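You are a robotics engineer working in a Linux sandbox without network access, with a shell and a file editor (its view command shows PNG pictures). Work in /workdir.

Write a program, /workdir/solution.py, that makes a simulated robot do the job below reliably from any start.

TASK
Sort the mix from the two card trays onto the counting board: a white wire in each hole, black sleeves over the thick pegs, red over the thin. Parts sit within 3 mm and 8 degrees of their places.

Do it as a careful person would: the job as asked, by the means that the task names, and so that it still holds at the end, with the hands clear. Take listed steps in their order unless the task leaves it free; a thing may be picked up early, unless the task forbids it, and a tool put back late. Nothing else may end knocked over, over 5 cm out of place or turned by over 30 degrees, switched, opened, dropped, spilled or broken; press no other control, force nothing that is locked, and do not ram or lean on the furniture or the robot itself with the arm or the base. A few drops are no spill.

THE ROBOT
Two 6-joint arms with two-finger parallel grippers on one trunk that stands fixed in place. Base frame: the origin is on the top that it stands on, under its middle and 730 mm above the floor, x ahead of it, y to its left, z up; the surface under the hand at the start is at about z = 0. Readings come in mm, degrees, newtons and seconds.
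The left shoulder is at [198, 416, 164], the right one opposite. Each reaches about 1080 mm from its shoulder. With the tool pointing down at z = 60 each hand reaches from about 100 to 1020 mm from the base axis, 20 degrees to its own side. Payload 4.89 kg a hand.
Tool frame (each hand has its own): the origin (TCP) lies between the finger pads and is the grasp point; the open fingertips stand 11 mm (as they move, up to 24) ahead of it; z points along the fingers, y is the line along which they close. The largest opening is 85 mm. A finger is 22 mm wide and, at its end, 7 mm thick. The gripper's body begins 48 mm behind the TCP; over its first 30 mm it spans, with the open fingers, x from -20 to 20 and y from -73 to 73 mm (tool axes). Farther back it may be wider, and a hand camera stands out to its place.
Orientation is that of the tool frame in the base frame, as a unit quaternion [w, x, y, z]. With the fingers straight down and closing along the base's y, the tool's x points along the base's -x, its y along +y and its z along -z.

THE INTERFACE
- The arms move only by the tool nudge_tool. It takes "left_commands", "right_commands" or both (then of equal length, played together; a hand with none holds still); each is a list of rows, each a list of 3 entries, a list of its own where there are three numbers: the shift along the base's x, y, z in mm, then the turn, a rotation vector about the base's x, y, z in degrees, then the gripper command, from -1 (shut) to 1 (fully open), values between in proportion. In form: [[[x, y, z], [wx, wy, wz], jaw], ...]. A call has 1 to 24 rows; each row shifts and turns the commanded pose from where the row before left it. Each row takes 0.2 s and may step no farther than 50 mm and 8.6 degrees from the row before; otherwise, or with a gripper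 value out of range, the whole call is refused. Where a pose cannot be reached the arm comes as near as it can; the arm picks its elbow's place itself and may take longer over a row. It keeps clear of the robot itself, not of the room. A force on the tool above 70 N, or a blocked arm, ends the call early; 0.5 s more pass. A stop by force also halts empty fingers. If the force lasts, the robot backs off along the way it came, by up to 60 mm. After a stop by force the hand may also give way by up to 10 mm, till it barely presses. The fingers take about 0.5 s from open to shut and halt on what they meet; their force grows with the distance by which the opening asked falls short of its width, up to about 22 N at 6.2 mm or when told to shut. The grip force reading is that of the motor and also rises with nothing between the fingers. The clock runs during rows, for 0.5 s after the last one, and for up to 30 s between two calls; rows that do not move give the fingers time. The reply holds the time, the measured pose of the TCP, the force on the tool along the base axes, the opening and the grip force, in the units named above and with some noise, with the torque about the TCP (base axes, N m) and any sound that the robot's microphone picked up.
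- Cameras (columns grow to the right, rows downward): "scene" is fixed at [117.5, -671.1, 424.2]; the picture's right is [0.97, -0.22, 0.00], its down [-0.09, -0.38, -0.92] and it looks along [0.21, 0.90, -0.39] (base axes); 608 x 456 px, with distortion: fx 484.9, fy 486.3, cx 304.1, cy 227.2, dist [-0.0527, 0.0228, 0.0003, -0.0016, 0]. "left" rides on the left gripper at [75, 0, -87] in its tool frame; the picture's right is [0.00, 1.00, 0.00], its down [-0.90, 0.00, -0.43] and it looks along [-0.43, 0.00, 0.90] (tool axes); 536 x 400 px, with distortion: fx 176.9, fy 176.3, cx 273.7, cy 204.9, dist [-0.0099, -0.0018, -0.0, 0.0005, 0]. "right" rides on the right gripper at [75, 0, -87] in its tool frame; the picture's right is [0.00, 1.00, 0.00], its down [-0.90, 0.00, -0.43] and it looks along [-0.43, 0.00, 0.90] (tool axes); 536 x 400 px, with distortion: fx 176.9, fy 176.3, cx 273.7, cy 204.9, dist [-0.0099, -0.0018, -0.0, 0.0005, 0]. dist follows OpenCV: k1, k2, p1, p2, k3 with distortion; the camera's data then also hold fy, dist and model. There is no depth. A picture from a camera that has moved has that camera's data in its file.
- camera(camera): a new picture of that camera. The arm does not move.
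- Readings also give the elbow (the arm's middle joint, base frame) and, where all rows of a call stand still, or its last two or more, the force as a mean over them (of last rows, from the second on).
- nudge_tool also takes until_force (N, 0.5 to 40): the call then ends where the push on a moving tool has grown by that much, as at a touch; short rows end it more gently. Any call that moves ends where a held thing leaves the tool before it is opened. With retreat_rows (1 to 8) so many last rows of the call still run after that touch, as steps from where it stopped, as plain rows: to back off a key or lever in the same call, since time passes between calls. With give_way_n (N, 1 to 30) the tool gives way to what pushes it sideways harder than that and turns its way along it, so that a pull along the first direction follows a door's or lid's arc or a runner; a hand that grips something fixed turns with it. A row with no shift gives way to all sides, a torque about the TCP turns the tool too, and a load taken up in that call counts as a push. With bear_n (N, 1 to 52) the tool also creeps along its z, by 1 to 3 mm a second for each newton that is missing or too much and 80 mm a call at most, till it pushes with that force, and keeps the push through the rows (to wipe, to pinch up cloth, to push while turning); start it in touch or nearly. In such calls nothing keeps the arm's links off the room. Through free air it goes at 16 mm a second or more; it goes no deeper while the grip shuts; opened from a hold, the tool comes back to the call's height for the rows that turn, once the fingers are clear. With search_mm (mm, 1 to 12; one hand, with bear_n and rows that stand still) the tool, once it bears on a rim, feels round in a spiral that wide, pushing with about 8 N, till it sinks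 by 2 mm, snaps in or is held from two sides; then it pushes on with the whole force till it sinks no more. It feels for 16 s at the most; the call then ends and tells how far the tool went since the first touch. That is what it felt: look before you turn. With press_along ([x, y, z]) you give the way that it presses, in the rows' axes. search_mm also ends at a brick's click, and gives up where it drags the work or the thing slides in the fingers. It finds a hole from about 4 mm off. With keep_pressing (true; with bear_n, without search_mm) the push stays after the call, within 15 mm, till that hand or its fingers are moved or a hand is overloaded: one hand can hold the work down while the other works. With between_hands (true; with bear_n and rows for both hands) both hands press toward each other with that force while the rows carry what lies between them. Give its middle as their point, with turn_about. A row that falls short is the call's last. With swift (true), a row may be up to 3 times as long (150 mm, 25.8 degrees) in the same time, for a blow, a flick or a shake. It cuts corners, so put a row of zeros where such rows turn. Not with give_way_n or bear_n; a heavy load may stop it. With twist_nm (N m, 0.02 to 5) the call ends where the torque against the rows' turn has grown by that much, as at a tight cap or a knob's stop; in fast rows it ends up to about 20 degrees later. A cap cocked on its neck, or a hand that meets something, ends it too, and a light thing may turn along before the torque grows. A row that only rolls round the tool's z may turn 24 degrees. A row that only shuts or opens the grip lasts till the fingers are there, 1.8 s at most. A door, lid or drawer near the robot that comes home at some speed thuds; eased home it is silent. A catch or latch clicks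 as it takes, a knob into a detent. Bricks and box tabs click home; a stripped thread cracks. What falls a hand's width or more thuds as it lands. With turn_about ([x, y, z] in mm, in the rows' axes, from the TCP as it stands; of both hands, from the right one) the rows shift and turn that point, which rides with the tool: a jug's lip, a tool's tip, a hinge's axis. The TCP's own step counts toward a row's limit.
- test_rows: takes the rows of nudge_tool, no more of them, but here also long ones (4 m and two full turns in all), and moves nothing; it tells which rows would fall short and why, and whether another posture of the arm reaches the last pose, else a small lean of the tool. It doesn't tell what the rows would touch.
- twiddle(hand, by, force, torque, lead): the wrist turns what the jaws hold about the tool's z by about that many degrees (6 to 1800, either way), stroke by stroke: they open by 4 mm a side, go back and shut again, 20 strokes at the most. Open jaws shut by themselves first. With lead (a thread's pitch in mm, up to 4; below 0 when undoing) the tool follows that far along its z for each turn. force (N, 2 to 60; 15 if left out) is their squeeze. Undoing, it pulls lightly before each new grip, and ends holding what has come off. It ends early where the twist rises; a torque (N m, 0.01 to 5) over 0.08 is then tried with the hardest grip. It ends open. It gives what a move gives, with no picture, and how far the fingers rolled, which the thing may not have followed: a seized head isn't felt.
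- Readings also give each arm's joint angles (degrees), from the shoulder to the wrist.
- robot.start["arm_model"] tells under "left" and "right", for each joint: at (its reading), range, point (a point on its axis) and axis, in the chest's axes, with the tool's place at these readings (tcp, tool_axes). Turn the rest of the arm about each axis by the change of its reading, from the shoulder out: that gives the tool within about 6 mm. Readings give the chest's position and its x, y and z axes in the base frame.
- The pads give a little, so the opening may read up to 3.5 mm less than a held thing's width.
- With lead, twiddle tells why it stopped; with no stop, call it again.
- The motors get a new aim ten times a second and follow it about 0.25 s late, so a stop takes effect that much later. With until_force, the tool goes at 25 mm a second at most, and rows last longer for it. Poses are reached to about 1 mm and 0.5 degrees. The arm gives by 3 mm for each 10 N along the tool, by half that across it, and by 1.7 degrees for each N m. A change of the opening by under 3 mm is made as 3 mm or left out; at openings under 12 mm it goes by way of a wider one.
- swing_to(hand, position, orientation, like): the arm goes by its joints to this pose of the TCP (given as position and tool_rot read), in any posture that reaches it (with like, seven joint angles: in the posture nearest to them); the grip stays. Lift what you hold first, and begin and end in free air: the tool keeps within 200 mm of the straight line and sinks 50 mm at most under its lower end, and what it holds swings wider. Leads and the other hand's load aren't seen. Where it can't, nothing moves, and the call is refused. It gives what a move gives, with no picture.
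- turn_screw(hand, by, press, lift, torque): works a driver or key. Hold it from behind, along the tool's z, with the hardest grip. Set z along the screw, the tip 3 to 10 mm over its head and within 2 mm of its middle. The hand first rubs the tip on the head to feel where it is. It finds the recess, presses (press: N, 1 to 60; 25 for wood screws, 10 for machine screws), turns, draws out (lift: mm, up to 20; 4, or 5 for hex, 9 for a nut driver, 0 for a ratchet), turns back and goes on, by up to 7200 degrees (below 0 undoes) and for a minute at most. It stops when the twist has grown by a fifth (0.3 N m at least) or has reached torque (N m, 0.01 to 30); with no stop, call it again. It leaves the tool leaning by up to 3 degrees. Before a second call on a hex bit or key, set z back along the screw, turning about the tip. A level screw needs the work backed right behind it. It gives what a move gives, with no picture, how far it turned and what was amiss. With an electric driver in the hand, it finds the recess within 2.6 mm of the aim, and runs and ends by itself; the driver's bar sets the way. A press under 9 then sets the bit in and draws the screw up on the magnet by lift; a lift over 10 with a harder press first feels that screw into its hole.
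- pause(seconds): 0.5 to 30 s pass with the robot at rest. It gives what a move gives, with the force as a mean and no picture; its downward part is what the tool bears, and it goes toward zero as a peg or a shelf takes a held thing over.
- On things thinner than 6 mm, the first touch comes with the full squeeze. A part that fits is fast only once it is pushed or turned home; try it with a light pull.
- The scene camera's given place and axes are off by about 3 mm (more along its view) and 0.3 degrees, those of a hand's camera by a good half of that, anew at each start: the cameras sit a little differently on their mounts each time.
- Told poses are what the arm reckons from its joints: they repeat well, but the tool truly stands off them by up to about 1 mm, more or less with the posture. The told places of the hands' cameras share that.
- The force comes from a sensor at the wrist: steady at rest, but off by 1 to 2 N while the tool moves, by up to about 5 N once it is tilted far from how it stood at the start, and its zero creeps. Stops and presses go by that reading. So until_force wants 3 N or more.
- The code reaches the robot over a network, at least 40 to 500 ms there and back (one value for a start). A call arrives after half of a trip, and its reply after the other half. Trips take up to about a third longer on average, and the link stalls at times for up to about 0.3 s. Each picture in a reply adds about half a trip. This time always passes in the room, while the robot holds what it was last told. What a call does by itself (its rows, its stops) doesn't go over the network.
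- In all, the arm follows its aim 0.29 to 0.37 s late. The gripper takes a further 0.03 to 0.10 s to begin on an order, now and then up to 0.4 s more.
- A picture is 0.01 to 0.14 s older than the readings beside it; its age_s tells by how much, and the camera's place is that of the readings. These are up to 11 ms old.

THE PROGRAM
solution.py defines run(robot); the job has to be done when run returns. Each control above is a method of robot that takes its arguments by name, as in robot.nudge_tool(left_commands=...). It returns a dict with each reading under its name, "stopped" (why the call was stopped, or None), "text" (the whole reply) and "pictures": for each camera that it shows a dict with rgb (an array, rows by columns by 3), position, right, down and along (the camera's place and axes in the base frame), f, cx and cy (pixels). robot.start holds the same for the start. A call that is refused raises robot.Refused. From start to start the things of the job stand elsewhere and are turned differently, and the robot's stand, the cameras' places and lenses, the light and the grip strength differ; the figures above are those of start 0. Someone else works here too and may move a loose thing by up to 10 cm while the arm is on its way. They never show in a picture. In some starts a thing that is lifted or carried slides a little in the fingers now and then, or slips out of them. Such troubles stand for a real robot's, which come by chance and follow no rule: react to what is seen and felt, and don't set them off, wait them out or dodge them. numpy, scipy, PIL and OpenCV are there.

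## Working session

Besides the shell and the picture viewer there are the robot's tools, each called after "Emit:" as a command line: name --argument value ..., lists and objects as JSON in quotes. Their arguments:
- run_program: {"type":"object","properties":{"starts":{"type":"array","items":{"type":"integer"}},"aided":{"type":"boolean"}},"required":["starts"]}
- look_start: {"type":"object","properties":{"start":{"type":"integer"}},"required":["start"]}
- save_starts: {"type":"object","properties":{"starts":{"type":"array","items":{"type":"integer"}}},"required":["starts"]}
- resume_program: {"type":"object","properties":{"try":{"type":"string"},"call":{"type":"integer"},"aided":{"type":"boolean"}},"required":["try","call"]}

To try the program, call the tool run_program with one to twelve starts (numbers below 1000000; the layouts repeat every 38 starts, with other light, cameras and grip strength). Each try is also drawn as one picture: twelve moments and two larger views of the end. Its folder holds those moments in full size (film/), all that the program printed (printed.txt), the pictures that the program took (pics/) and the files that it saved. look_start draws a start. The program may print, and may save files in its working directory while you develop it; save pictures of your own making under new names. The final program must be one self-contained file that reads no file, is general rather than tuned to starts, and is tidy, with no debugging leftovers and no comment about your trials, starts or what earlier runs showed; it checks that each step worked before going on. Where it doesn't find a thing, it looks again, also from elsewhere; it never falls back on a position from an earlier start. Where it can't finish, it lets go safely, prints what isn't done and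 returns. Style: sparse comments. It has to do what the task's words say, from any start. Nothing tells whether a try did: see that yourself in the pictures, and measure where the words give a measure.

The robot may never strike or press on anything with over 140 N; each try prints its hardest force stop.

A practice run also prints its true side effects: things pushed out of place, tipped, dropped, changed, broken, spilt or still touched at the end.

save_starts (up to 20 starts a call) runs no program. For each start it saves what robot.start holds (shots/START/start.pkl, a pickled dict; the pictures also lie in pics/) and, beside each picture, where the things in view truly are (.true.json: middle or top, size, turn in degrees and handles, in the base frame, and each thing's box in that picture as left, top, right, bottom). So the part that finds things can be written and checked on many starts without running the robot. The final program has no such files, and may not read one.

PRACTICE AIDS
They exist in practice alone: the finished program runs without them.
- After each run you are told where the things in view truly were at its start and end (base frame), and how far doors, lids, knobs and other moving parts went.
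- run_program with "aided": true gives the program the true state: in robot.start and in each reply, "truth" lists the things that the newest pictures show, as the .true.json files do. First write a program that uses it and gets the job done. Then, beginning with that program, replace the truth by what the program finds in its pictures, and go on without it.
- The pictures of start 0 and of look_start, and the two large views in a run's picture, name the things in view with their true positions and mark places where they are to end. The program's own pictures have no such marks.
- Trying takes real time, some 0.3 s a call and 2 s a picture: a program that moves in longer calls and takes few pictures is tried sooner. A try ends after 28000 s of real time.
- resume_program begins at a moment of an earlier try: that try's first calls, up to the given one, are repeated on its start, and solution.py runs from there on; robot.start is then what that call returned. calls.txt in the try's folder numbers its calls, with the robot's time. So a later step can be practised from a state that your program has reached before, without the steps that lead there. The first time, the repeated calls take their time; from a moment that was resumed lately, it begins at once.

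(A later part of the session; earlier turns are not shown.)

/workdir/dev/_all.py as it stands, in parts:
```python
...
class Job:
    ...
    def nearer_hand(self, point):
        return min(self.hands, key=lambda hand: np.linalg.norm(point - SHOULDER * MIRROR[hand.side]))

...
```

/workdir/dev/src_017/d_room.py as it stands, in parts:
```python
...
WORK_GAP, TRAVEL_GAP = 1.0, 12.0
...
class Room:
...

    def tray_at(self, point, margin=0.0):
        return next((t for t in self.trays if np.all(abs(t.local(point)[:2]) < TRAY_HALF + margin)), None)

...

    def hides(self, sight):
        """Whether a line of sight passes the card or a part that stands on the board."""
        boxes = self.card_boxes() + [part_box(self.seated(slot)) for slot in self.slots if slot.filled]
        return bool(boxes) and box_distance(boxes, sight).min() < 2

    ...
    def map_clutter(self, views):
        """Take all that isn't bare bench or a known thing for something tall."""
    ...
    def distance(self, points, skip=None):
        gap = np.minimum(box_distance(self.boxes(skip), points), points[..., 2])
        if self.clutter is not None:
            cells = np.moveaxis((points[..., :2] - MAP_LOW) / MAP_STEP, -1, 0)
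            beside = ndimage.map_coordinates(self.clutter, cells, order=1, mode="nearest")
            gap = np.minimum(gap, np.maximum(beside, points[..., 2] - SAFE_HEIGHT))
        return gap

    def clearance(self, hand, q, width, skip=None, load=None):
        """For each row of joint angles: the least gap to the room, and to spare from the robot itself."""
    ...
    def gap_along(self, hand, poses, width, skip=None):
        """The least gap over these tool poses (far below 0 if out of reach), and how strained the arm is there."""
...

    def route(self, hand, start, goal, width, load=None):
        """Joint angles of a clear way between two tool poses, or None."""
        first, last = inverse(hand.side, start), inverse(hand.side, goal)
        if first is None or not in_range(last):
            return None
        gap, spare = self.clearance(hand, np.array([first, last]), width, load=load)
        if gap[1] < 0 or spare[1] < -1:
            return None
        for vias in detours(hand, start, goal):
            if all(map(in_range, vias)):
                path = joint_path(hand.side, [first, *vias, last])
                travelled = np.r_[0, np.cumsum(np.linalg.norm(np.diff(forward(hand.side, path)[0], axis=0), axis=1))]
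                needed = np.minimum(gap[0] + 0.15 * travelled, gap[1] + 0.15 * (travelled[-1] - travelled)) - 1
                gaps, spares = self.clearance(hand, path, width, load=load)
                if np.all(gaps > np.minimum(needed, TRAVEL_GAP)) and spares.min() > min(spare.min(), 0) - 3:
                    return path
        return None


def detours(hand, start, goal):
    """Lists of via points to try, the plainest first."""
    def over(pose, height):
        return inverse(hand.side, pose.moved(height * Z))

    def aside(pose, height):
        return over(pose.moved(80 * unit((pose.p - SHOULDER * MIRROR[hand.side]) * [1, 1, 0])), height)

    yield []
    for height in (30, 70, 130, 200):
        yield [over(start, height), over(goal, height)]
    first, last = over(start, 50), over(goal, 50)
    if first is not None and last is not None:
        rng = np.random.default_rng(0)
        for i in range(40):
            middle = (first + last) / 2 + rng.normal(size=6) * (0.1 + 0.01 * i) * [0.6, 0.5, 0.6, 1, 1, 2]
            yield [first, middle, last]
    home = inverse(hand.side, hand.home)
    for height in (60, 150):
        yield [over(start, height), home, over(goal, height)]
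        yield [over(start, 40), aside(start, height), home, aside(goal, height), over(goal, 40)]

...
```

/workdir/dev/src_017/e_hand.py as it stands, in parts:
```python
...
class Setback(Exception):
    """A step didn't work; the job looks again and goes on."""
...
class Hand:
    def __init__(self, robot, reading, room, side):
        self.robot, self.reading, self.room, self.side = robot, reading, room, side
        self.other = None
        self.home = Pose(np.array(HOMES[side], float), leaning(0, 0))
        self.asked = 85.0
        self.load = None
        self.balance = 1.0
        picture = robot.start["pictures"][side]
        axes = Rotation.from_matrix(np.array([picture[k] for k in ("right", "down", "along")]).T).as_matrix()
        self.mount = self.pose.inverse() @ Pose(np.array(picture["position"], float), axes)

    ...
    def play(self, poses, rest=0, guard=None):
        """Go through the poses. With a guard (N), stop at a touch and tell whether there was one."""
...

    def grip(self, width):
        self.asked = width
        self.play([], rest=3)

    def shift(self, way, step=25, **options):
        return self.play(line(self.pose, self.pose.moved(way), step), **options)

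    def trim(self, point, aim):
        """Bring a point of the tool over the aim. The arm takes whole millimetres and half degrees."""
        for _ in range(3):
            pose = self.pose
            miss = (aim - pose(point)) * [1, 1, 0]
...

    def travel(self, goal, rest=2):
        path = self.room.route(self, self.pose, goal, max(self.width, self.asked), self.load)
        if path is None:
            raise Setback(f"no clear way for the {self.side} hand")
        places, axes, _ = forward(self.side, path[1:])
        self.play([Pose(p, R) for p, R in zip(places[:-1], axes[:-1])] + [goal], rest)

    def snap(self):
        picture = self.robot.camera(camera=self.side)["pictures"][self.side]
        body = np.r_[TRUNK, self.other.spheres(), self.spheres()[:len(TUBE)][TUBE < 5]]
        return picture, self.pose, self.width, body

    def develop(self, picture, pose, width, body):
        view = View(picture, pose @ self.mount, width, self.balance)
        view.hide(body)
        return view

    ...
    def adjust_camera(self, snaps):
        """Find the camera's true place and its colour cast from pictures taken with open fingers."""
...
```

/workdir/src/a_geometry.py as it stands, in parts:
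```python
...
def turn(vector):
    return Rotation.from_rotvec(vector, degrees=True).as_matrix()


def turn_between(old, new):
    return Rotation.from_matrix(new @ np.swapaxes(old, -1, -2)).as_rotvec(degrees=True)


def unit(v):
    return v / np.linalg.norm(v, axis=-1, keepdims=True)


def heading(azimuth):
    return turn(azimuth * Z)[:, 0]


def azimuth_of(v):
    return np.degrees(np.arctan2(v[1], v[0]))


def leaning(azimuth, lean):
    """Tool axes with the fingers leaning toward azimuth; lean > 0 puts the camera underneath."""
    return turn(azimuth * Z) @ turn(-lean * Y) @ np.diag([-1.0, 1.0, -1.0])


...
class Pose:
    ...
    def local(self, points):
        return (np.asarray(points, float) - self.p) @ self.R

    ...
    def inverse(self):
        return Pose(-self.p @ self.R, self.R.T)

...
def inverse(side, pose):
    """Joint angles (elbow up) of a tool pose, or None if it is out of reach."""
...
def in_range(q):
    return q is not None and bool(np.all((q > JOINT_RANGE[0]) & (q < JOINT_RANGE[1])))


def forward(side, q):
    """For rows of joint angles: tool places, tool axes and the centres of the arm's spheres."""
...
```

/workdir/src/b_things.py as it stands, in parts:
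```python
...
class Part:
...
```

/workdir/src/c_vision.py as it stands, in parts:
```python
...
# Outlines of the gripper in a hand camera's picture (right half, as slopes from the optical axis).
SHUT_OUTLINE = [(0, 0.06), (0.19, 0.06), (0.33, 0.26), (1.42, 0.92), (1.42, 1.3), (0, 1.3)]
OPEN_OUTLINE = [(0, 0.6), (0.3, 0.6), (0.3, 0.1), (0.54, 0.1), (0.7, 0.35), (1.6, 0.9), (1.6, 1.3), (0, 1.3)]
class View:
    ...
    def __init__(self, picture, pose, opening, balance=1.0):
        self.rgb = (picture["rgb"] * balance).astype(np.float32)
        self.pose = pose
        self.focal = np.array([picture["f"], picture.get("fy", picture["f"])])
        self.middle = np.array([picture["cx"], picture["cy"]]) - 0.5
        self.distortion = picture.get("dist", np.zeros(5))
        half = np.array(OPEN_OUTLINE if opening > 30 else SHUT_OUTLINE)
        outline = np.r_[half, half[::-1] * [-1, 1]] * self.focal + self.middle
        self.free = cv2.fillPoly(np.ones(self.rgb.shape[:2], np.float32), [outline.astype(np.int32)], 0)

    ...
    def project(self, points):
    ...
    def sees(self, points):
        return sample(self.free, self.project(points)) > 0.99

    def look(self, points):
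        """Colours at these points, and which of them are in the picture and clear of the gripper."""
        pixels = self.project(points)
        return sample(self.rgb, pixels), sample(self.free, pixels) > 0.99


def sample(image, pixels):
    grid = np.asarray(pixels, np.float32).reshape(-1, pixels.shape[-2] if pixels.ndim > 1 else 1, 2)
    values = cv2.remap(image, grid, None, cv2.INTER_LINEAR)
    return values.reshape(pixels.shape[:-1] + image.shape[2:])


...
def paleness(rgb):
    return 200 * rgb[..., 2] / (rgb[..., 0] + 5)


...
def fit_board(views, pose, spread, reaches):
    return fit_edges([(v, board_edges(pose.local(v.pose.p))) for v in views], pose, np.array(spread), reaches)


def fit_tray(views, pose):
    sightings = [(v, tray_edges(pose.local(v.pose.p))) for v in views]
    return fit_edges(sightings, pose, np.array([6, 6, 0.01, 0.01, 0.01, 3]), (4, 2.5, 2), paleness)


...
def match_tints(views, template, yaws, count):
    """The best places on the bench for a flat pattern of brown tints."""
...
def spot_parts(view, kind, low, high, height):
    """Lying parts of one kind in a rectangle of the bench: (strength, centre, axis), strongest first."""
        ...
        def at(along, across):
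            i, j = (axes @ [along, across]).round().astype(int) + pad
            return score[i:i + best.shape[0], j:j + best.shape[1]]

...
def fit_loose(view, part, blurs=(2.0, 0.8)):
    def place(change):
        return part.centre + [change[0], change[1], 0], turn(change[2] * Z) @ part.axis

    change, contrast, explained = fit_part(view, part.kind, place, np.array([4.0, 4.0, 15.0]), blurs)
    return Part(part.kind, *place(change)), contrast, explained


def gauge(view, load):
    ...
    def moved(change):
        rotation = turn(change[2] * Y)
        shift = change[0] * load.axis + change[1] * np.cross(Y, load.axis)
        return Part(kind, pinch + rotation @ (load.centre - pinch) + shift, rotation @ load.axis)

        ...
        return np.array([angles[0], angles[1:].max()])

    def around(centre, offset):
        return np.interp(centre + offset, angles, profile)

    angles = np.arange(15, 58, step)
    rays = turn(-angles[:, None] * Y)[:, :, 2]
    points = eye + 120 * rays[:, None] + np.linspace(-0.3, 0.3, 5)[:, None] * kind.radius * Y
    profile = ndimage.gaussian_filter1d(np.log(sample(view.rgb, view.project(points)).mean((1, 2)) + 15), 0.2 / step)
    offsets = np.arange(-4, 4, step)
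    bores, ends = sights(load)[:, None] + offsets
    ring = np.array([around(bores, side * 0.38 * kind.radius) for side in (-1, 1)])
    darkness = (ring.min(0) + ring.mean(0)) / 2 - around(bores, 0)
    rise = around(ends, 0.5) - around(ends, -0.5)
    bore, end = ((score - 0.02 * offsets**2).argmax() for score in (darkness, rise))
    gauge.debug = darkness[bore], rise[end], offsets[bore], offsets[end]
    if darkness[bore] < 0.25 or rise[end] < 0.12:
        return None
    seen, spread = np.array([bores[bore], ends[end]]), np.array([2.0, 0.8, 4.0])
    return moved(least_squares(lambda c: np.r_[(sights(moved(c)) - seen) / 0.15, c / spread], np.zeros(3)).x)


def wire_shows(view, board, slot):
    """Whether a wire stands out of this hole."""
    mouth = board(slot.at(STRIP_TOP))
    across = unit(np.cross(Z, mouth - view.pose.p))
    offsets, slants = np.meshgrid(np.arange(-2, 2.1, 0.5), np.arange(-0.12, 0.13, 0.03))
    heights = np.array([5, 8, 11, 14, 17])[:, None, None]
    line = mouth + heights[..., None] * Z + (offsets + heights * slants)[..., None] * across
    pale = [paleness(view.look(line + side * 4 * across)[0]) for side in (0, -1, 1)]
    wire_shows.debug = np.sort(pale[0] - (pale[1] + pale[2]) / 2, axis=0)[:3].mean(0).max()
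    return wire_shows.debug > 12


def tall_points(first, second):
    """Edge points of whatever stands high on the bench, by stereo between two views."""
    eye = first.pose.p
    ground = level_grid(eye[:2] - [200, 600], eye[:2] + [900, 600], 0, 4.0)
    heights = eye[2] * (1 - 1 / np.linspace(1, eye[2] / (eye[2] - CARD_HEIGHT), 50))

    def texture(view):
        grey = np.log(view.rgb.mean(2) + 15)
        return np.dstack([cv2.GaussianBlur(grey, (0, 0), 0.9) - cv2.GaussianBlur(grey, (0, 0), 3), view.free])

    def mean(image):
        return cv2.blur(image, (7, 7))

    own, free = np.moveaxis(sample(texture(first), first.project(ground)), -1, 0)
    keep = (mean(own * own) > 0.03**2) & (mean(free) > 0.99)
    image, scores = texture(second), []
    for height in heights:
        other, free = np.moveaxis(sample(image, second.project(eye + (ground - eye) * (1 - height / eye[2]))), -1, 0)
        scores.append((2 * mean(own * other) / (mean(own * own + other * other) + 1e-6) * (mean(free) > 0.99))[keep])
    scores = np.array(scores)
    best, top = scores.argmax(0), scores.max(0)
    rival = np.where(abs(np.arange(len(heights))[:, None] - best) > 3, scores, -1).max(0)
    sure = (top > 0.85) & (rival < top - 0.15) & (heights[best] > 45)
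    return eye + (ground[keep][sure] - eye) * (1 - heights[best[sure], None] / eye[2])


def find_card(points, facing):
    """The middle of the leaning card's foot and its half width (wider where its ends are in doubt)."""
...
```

```bash
cd /workdir; python - <<'E'
def sub(path, old, new, count=1):
    s=open(path).read(); assert old in s, (path, old); open(path,'w').write(s.replace(old,new,count))
def between(path, a, b, new):
    s=open(path).read(); i=s.index(a); j=s.index(b,i) if b else len(s); open(path,'w').write(s[:i]+new+s[j:])
p='src/c_vision.py'
sub(p,'''SHUT_OUTLINE = [(0, 0.06), (0.19, 0.06)''','''SHUT_OUTLINE = [(0, 0.35), (0, 0.35), (0, 0.06), (0.19, 0.06)''')
sub(p,'''SHUT_OUTLINE = [(0, 0.35), (0, 0.35), (0, 0.06), (0.19, 0.06), (0.33, 0.26), (1.42, 0.92), (1.42, 1.3), (0, 1.3)]
OPEN_OUTLINE = [(0, 0.6), (0.3, 0.6), (0.3, 0.1), (0.54, 0.1), (0.7, 0.35), (1.6, 0.9), (1.6, 1.3), (0, 1.3)]''',
'''SHUT_OUTLINE = np.array([(0, 0.35), (0, 0.06), (0.12, 0.06), (0.26, 0.26), (1.35, 0.92), (1.35, 1.3)])
OPEN_OUTLINE = np.array([(0.3, 0.6), (0.3, 0.1), (0.54, 0.1), (0.7, 0.35), (1.6, 0.9), (1.6, 1.3)])''')
sub(p,'''half = np.array(OPEN_OUTLINE if opening > 30 else SHUT_OUTLINE)''','''half = OPEN_OUTLINE if opening > 70 else SHUT_OUTLINE + [max(opening - 3, 0) / 270, 0]''')
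between(p,'def wire_shows','def tall_points','''def wire_shows(view, board, slot):
    """Whether a wire stands out of this hole, seen against the brown of the strip."""
    mouth = board(slot.at(STRIP_TOP))
    across = unit(np.cross(Z, mouth - view.pose.p))
    offsets, slants = np.meshgrid(np.arange(-2, 2.1, 0.5), np.arange(-0.12, 0.13, 0.03))
    heights = np.array([4, 6, 8, 10, 12])[:, None, None]
    line = mouth + heights[..., None] * Z + (offsets + heights * slants)[..., None] * across
    wire, *flanks = (paleness(view.look(line + side * 3.5 * across)[0]) for side in (0, -1, 1))
    wire_shows.debug = np.median(wire - np.max(flanks, axis=0), axis=0).max()
    return wire_shows.debug > 12


''')
sub(p,'''    profile = ndimage.gaussian_filter1d(np.log(sample(view.rgb, view.project(points)).mean((1, 2)) + 15), 0.2 / step)
''','''    profile = ndimage.gaussian_filter1d(sample(view.rgb, view.project(points)).mean((1, 2)), 0.2 / step)
''')
sub(p,'''    darkness = (ring.min(0) + ring.mean(0)) / 2 - around(bores, 0)
    rise = around(ends, 0.5) - around(ends, -0.5)
''','''    darkness = np.log((ring.min(0) + 15) / (around(bores, 0) + 15))
    rise = (around(ends, 0.5) - around(ends, -0.5)) / around(ends, 0.9).max()
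''')

p='src/d_room.py'
between(p,'    def tray_at','    def hides','''    def heights(self, points):
        """Of the board, the trays or the bench under these points."""
        x, y, _ = self.board.local(points).T
        heights = ((abs(x) < BOARD_HALF[0]) & (abs(y) < BOARD_HALF[1])) * np.where(x > STRIP_FRONT, STRIP_TOP, BOARD_TOP)
        for tray in self.trays:
            x, y, _ = abs(tray.local(points)).T
            outside = np.maximum(x - TRAY_HALF[0], y - TRAY_HALF[1])
            rail = (abs(x - RAIL_OFFSET) < RAIL_HALF[0]) & (y < RAIL_HALF[1])
            heights = np.select([outside > 0, outside > -2, rail], [heights, TRAY_RIM, RAIL_TOP], TRAY_FLOOR)
        return heights

    def ground(self, point):
        return float(np.median(self.heights(point + 10 * turn(np.arange(0, 360, 24)[:, None] * Z)[:, :, 0])))

    def settle(self, kind, centre, axis):
        """A part as it would rest along this line: standing, lying, across rails or propped on an edge."""
        spot = centre * [1, 1, 0]
        if abs(axis[2]) > 0.9:
            return Part(kind, spot + (self.ground(spot) + kind.length / 2) * Z, -Z)
        level = unit(axis * [1, 1, 0])
        stations, slopes = np.linspace(-1, 1, 31) * (kind.length / 2 - 2), np.linspace(-0.6, 0.6, 61)
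        rests = (self.heights(spot + np.outer(stations, level)) - np.outer(slopes, stations)).max(1)
        best = (rests + abs(slopes)).argmin()
        return Part(kind, spot + (rests[best] + kind.radius) * Z, unit(level + slopes[best] * Z))

''')
between(p,'    def route',None,'''    def route(self, hand, start, goal, width, load=None):
        """Joint angles of a clear way between two tool poses, with the gap at each; or None."""
        side = hand.side
        first, last = inverse(side, start), inverse(side, goal)
        if first is None or not in_range(last):
            return None
        gap, spare = self.clearance(hand, np.array([first, last]), width, load=load)
        if gap[1] < 0 or spare[1] < -1:
            return None

        def clear(*corners):
            if not all(q is first or in_range(q) for q in corners):
                return False
            path = joint_path(side, corners)
            for q in (path[::5], path):
                away = np.linalg.norm(forward(side, q)[0][:, None] - [start.p, goal.p], axis=2)
                gaps, spares = self.clearance(hand, q, width, load=load)
                if np.any(gaps < (gap + 0.15 * away - 1).min(1).clip(None, TRAVEL_GAP)) \\
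                        or spares.min() < min(spare.min(), 0) - 3:
                    return False
            return True

        plain = ([first, *(inverse(side, end.moved(height * Z)) for end in (start, goal) if height), last]
                 for height in (0, 30, 70, 130, 200))
        corners = next((c for c in plain if clear(*c)), None) or explore(first, last, inverse(side, hand.home), clear)
        if corners is None:
            return None
        path = joint_path(side, corners)
        return path, self.clearance(hand, path, width, load=load)[0]


def explore(first, last, home, clear, rng=np.random.default_rng(0)):
    """Grow random trees of joint angles from both ends until they meet; the corners of the way, or None."""
    def nearest(tree, q):
        return min(tree, key=lambda chain: np.linalg.norm((chain[-1] - q) * [1, 1, 1, 0.5, 0.5, 0.25]))

    trees = [[first]], [[last]]
    for i in range(300):
        own, other = trees[i % 2], trees[1 - i % 2]
        target = rng.dirichlet([1, 1, 1]) @ [first, last, home] + rng.normal(size=6) * [0.3, 0.3, 0.3, 0.5, 0.5, 0.8]
        chain = nearest(own, target)
        new = chain[-1] + (target - chain[-1]) * rng.choice([0.15, 0.4, 1])
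        if clear(chain[-1], new):
            own.append(chain + [new])
            if clear(new, nearest(other, new)[-1]):
                rest = (own[-1] + nearest(other, new)[::-1])[::-1 if i % 2 else 1]
                corners = [rest.pop(0)]
                while rest:
                    skipped = next((k for k in range(len(rest) - 1, 0, -1) if clear(corners[-1], rest[k])), 0)
                    corners, rest = corners + [rest[skipped]], rest[skipped + 1:]
                return corners
    return None


def joint_path(side, corners):
    """Joint angles through the corners, in steps of at most a third of what one row can take."""
    path = [corners[0]]
    for a, b in zip(corners, corners[1:]):
        places, axes, _ = forward(side, np.linspace(a, b, 21))
        shift = np.linalg.norm(np.diff(places, axis=0), axis=1).max()
        angle = np.linalg.norm(turn_between(axes[:-1], axes[1:]), axis=1).max()
        path += list(np.linspace(a, b, 2 + int(20 * max(shift / 13, angle / 2.7)))[1:])
    return np.array(path)
''')

p='src/e_hand.py'
between(p,'    def grip','    def shift','''    def grip(self, width):
        self.asked = width
        with suppress(Slip):
            self.play([], rest=4)

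    def holds(self, kind):
        if kind.squeeze:
            return self.reading[self.side + "_grip_force"] > 0.9 and self.width < 2 * kind.radius + 1.2
        return max(2 * kind.radius - 2.5, 1.4) < self.width < 2 * kind.radius + 1.2

''')
between(p,'    def travel','    def snap','''    def travel(self, goal, rest=2):
        route = self.room.route(self, self.pose, goal, max(self.width, self.asked), self.load)
        if route is None:
            raise Setback(f"no clear way for the {self.side} hand")
        (path, gaps), poses, i = route, [], 0
        places, axes, _ = forward(self.side, path)
        while (i := i + int(np.clip(gaps[i:i + 4].min() / 8, 1, 3))) < len(path) - 1:
            poses.append(Pose(places[i], axes[i]))
        self.play(poses + [goal], rest)

''')
sub(p,'''        return picture, self.pose, self.width, body''','''        return picture, self.pose, self.width, body''')
sub(p,'''        self.load = None
        self.balance''','''        self.load, self.origin = None, None
        self.balance''')
E
cat > src/f_job.py <<'E'


# ---------------------------------------------------------------- finding things

STATIONS = {"left": (360, 450, 540), "right": (230, 140, 50, -40, -130)}


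class Lookout:
    def __init__(self, room, hands):
        self.room, self.hands = room, hands

    def survey(self, x, height):
        """Find the board, the trays and what stands round them."""
        room, views, pairs = self.room, [], []
        for hand in self.hands:
            hand.asked = 85.0
            hand.shift(max(0.0, 400 - hand.pose.p[2]) * Z, step=45)
        for hand in self.hands:
            snaps = []
            for y in STATIONS[hand.side]:
                hand.travel(Pose(np.array([x, y, height], float), hand.home.R))
                snaps.append(hand.snap())
            if not hand.adjust_camera(snaps):
                raise Setback("the fingertips weren't found in the pictures")
            own = [hand.develop(*snap) for snap in snaps]
            views += own
            pairs += zip(own, own[1:])
        guess = match_tints(views, board_tints, np.arange(-100, 100, 4), 1)[0]
        board, share = fit_board(views, guess, [6, 6, 0.01, 0.01, 0.01, 3], (4, 2.5, 1.5))
        if share < 0.3:
            raise Setback("the board wasn't found")
        room.board = board
        room.trays = [fit_tray(views, t)[0] for t in match_tints(views, tray_tints, np.arange(-90, 90, 4), 2)]
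        room.card = find_card(np.vstack([tall_points(*pair) for pair in pairs]), azimuth_of(board.R[:, 0]))
        room.map_clutter(views)
        for hand in self.hands:
            hand.grip(WIRE.opening)

    def look_down(self, point, height=260):
        """A picture of this point from straight above, or None if no hand gets there."""
        near = nearer_hand(self.hands, point)
        for hand in (near, near.other):
            for z, azimuth in product((height, height + 50), (0, 40, -40, 80, -80, 130, -130)):
                pose = Pose(point * [1, 1, 0] + z * Z + 55 * heading(azimuth), leaning(azimuth, 0))
                if in_range(inverse(hand.side, pose)):
                    hand.other.go_home()
                    if self.room.gap_along(hand, [pose], 20)[0] > TRAVEL_GAP:
                        with suppress(Setback):
                            hand.travel(pose)
                            return hand.look()
        return None

    def scan(self, point, height=260, standing=False):
        """Look at the bench round a point and note the trays and loose parts there."""
        room = self.room
        view = self.look_down(point, height)
        if view is None:
            return
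        self.follow_trays(view, point)
        reach = 0.65 * height
        found = [part for kind in KINDS for part in self.parts_in(view, kind, point[:2] - reach, point[:2] + reach)]
        for old in room.loose:
            same = [new for new in found if new.kind is old.kind and np.linalg.norm(old.centre - new.centre) < 15]
            if same:
                same[0].misses = old.misses
            elif np.any(abs(old.centre - point)[:2] > reach - 10) or not view.sees(old.centre[None])[0]:
                found.append(old)
        room.loose = found

    def follow_trays(self, view, point):
        guesses = match_tints([view], tray_tints, np.arange(-90, 90, 4), 2)
        for i, known in enumerate(self.room.trays):
            if np.linalg.norm((known.p - point)[:2]) < 180:
                tray, share = fit_tray([view], known)
                for guess in guesses:
                    if np.linalg.norm(guess.p - known.p) < 160:
                        rival, rival_share = fit_tray([view], guess)
                        if rival_share > share + 0.1:
                            tray, share = rival, rival_share
                if share > 0.4:
                    self.room.trays[i] = tray

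    def parts_in(self, view, kind, low, high):
        room, eye, parts = self.room, view.pose.p, []
        usual = (RAIL_TOP if kind is WIRE else TRAY_FLOOR) + kind.radius
        for _, centre, axis in spot_parts(view, kind, low, high, usual):
            r, _, b = view.look(centre[None])[0][0]
            if kind is BLACK and b < 0.75 * r:
                continue
            part = Part(kind, centre, axis)
            for blurs in ((), (1.2,), (0.8,)):
                height = room.settle(kind, part.centre, part.axis).centre[2]
                centre = eye + (part.centre - eye) * (height - eye[2]) / (part.centre[2] - eye[2])
                part, _, explained = fit_loose(view, room.settle(kind, centre, part.axis), blurs or (1.2,))
            if (explained > 0.55 and not room.hides(np.linspace(part.centre, eye, 60))
                    and all(np.linalg.norm(part.centre - p.centre) > 8 for p in parts)):
                parts.append(part)
        return parts

    def is_seated(self, view, board, slot):
        if slot.kind is WIRE:
            return wire_shows(view, board, slot)
        seated = Part(slot.kind, board(slot.at(BOARD_TOP + slot.kind.length / 2)), -Z)
        seen, contrast, explained = fit_loose(view, seated)
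        return explained > 0.6 and contrast > 0.15 and np.linalg.norm(seen.centre - seated.centre) < 3.5


# ---------------------------------------------------------------- choosing grasps

HOVER, FLOOR_GAP, ABOVE_MOUTH = 32.0, 0.7, 14.0
PLACING_LEANS, CARRYING_LEANS = (34, 39, 28, 22), (0, 12, -12, 25, -25)


@dataclass
class Grasp:
    hand: Hand
    part: Part
    sign: int       # which end of the part is to go down
    lean: float     # of the fingers, from square to the part
    twist: float
    hold: float     # of the pads' corner from the other end

    @property
    def axis(self):
        return self.sign * self.part.axis

    @property
    def azimuth(self):
        return azimuth_of(self.axis) * (not self.part.standing) + self.twist

    @property
    def pitch(self):
        return self.lean + np.degrees(np.arcsin(self.axis[2]))

    def load(self, pose):
        """The part in tool axes once the fingers have shut on it at this pose."""
        centre, axis = pose.local(self.part.centre), self.axis @ pose.R
        aligned = unit(axis * [1, 0, 1])
        centre += (self.part.kind.length / 2 - self.hold) * (aligned - axis)
        return Part(self.part.kind, centre * [1, 0, 1], aligned)


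class Planner:
    def __init__(self, room, hands):
        self.room, self.hands = room, hands

    def grasp_pose(self, grasp):
        part, kind, R = grasp.part, grasp.part.kind, leaning(grasp.azimuth, grasp.pitch)
        corner = (part.centre + (grasp.hold - kind.length / 2) * grasp.axis
                  + (kind.radius + 2.6) * unit(np.cross(R[:, 1], grasp.axis)))
        pose = Pose(corner - R @ PAD_CORNERS[0], R)
        return pose.moved(max(0.0, FLOOR_GAP - self.floor_gap(grasp, pose)) * Z)

    def floor_gap(self, grasp, pose):
        return pose(PAD_CORNERS)[:, 2].min() - self.room.ground(grasp.part.centre)

    def viewpoint(self, grasp):
        """The pose from which the part shows ahead of the fingers."""
        back = 0.53 * max(0.0, PLACING_LEANS[0] - grasp.pitch) * heading(grasp.azimuth)
        return self.grasp_pose(grasp).moved(HOVER * Z + back)

    def grasp_gap(self, grasp):
        pose = self.grasp_pose(grasp)
        poses = [pose.moved(z * Z) for z in (max(0.0, 4 - self.floor_gap(grasp, pose)), 9, 18, HOVER)]
        return self.room.gap_along(grasp.hand, poses + [self.viewpoint(grasp)], grasp.part.kind.opening, grasp.part)

    def grasps(self, part, leans):
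        """Ways to take a part, the best first."""
        kind, rated = part.kind, []
        if part.standing:
            ways, holds = [(1, [twist]) for twist in range(0, 360, 15)], [kind.holds[0] - 4]
        else:
            ways, holds = [(sign, (0, 8, -8, 15, -15)) for sign in (1, -1)], kind.holds
        for hand, lean, (sign, twists) in product(self.hands, leans, ways):
            for twist, (rank, hold) in product(twists, enumerate(holds)):
                grasp = Grasp(hand, part, sign, lean, twist, hold)
                gap, strain = self.grasp_gap(grasp)
                if gap > 0:
                    awkward = 0.2 * (abs(lean - leans[0]) + abs(twist) * (not part.standing)) + 0.4 * rank
                    far = hand is not nearer_hand(self.hands, part.centre)
                    rated.append((awkward + 2 * max(0, 3.5 - gap) + strain + 8 * far, grasp))
                if gap > 3.5 or gap < -100 and twist == twists[0]:
                    break
        return [grasp for _, grasp in sorted(rated, key=lambda pair: pair[0])]

    def place_pose(self, board, slot, load, azimuth, height):
        """The tool pose that holds the load upright with its lower end this high over the slot."""
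        lean = np.degrees(np.arctan2(load.axis[2], -load.axis[0]))
        R = leaning(azimuth_of(board.R[:, 0]) + azimuth + 180, lean - 90)
        return Pose(board(slot.at(height)) - R @ load.tip, R)

    def hover_pose(self, slot, load, azimuth):
        return self.place_pose(self.room.board, slot, load, azimuth, slot.kind.mouth + ABOVE_MOUTH + 15)

    def release_height(self, slot, load):
        """How low the load's end can go before it or the fingertips are nearly down."""
        overhang = ((PAD_CORNERS - load.tip) @ load.axis).max()
        return max(slot.kind.mouth - slot.kind.depth, (STRIP_TOP if slot.kind is WIRE else BOARD_TOP) + 3 + overhang)

    def retreat(self, pose):
        back = -unit(pose.R[:, 2] * [1, 1, 0])
        return [pose.moved(a * back + b * Z) for a, b in ((6, 4), (18, 12), (33, 21), (48, 30))]

    def placing_gap(self, hand, slot, load, azimuth):
        heights = np.linspace(slot.kind.mouth + ABOVE_MOUTH + 15, self.release_height(slot, load), 3)
        poses = [self.place_pose(self.room.board, slot, load, azimuth, height) for height in heights]
        return self.room.gap_along(hand, poses + self.retreat(poses[-1]), slot.kind.opening, slot)

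    def placing(self, hand, load, start):
        """A slot for the load and the direction from which the hand can come to it, or None."""
        room, kind = self.room, load.kind
        slots = [slot for slot in room.slots if slot.kind is kind and not slot.filled]
        slots = slots[::-1] if hand.side == "left" else slots
        share = max(1, sum(p.kind is kind and nearer_hand(self.hands, p.centre) is hand for p in room.loose)
                    + (hand.load is not None))
        # Each hand fills its share of a row from the middle outward, so that it needn't reach over parts.
        for slot in sorted(slots[:share][::-1] + slots[share:], key=lambda slot: slot.misses // 2):
            rated = []
            for azimuth in range(-130, 131, 5):
                gap, strain = self.placing_gap(hand, slot, load, azimuth)
                if gap > WORK_GAP:
                    rated.append((abs(azimuth) / 60 + max(0, 5 - gap) + strain, azimuth))
            for _, azimuth in sorted(rated)[:8:4]:
                if room.route(hand, start, self.hover_pose(slot, load, azimuth), kind.opening, load):
                    return slot, azimuth
        return None

    def can_get_to(self, grasp):
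        return self.room.route(grasp.hand, grasp.hand.pose, self.viewpoint(grasp), grasp.part.kind.opening)

    def direct_grasps(self, part):
        """Grasps with which the part can go straight to its place."""
        if part.centre[2] - self.room.ground(part.centre) < 3:
            return
        for grasp in self.grasps(part, PLACING_LEANS)[:8]:
            pose = self.grasp_pose(grasp)
            if self.placing(grasp.hand, grasp.load(pose), pose.moved((HOVER + 8) * Z)) and self.can_get_to(grasp):
                yield grasp

    def transfer(self, part):
        """A grasp and a tool pose that lay the part in a tray so that it can be taken from there; or None."""
        room, kind = self.room, part.kind
        if part.standing:
            return None
        grasps = [grasp for grasp in self.grasps(part, CARRYING_LEANS)[:6] if self.can_get_to(grasp)]
        columns, yaws = ((0,), (0, 180, 25, -25, 155, -155)) if kind is WIRE else ((-62, 62), range(0, 360, 45))
        spots = [room.settle(kind, tray([x, y, 0]), tray.R @ heading(yaw))
                 for tray, x, y, yaw in product(room.trays, columns, (0, -60, 60), yaws)]
        spots.sort(key=lambda spot: np.linalg.norm(spot.centre - part.centre) + 0.1 * abs(spot.axis @ part.axis))
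        room.loose.remove(part)
        try:
            for spot in spots:
                if room.distance(spot.centre[None] + 0 * Z, None) is None:
                    continue
        finally:
            room.loose.append(part)
        return None
E
```

```text
(no output)
```

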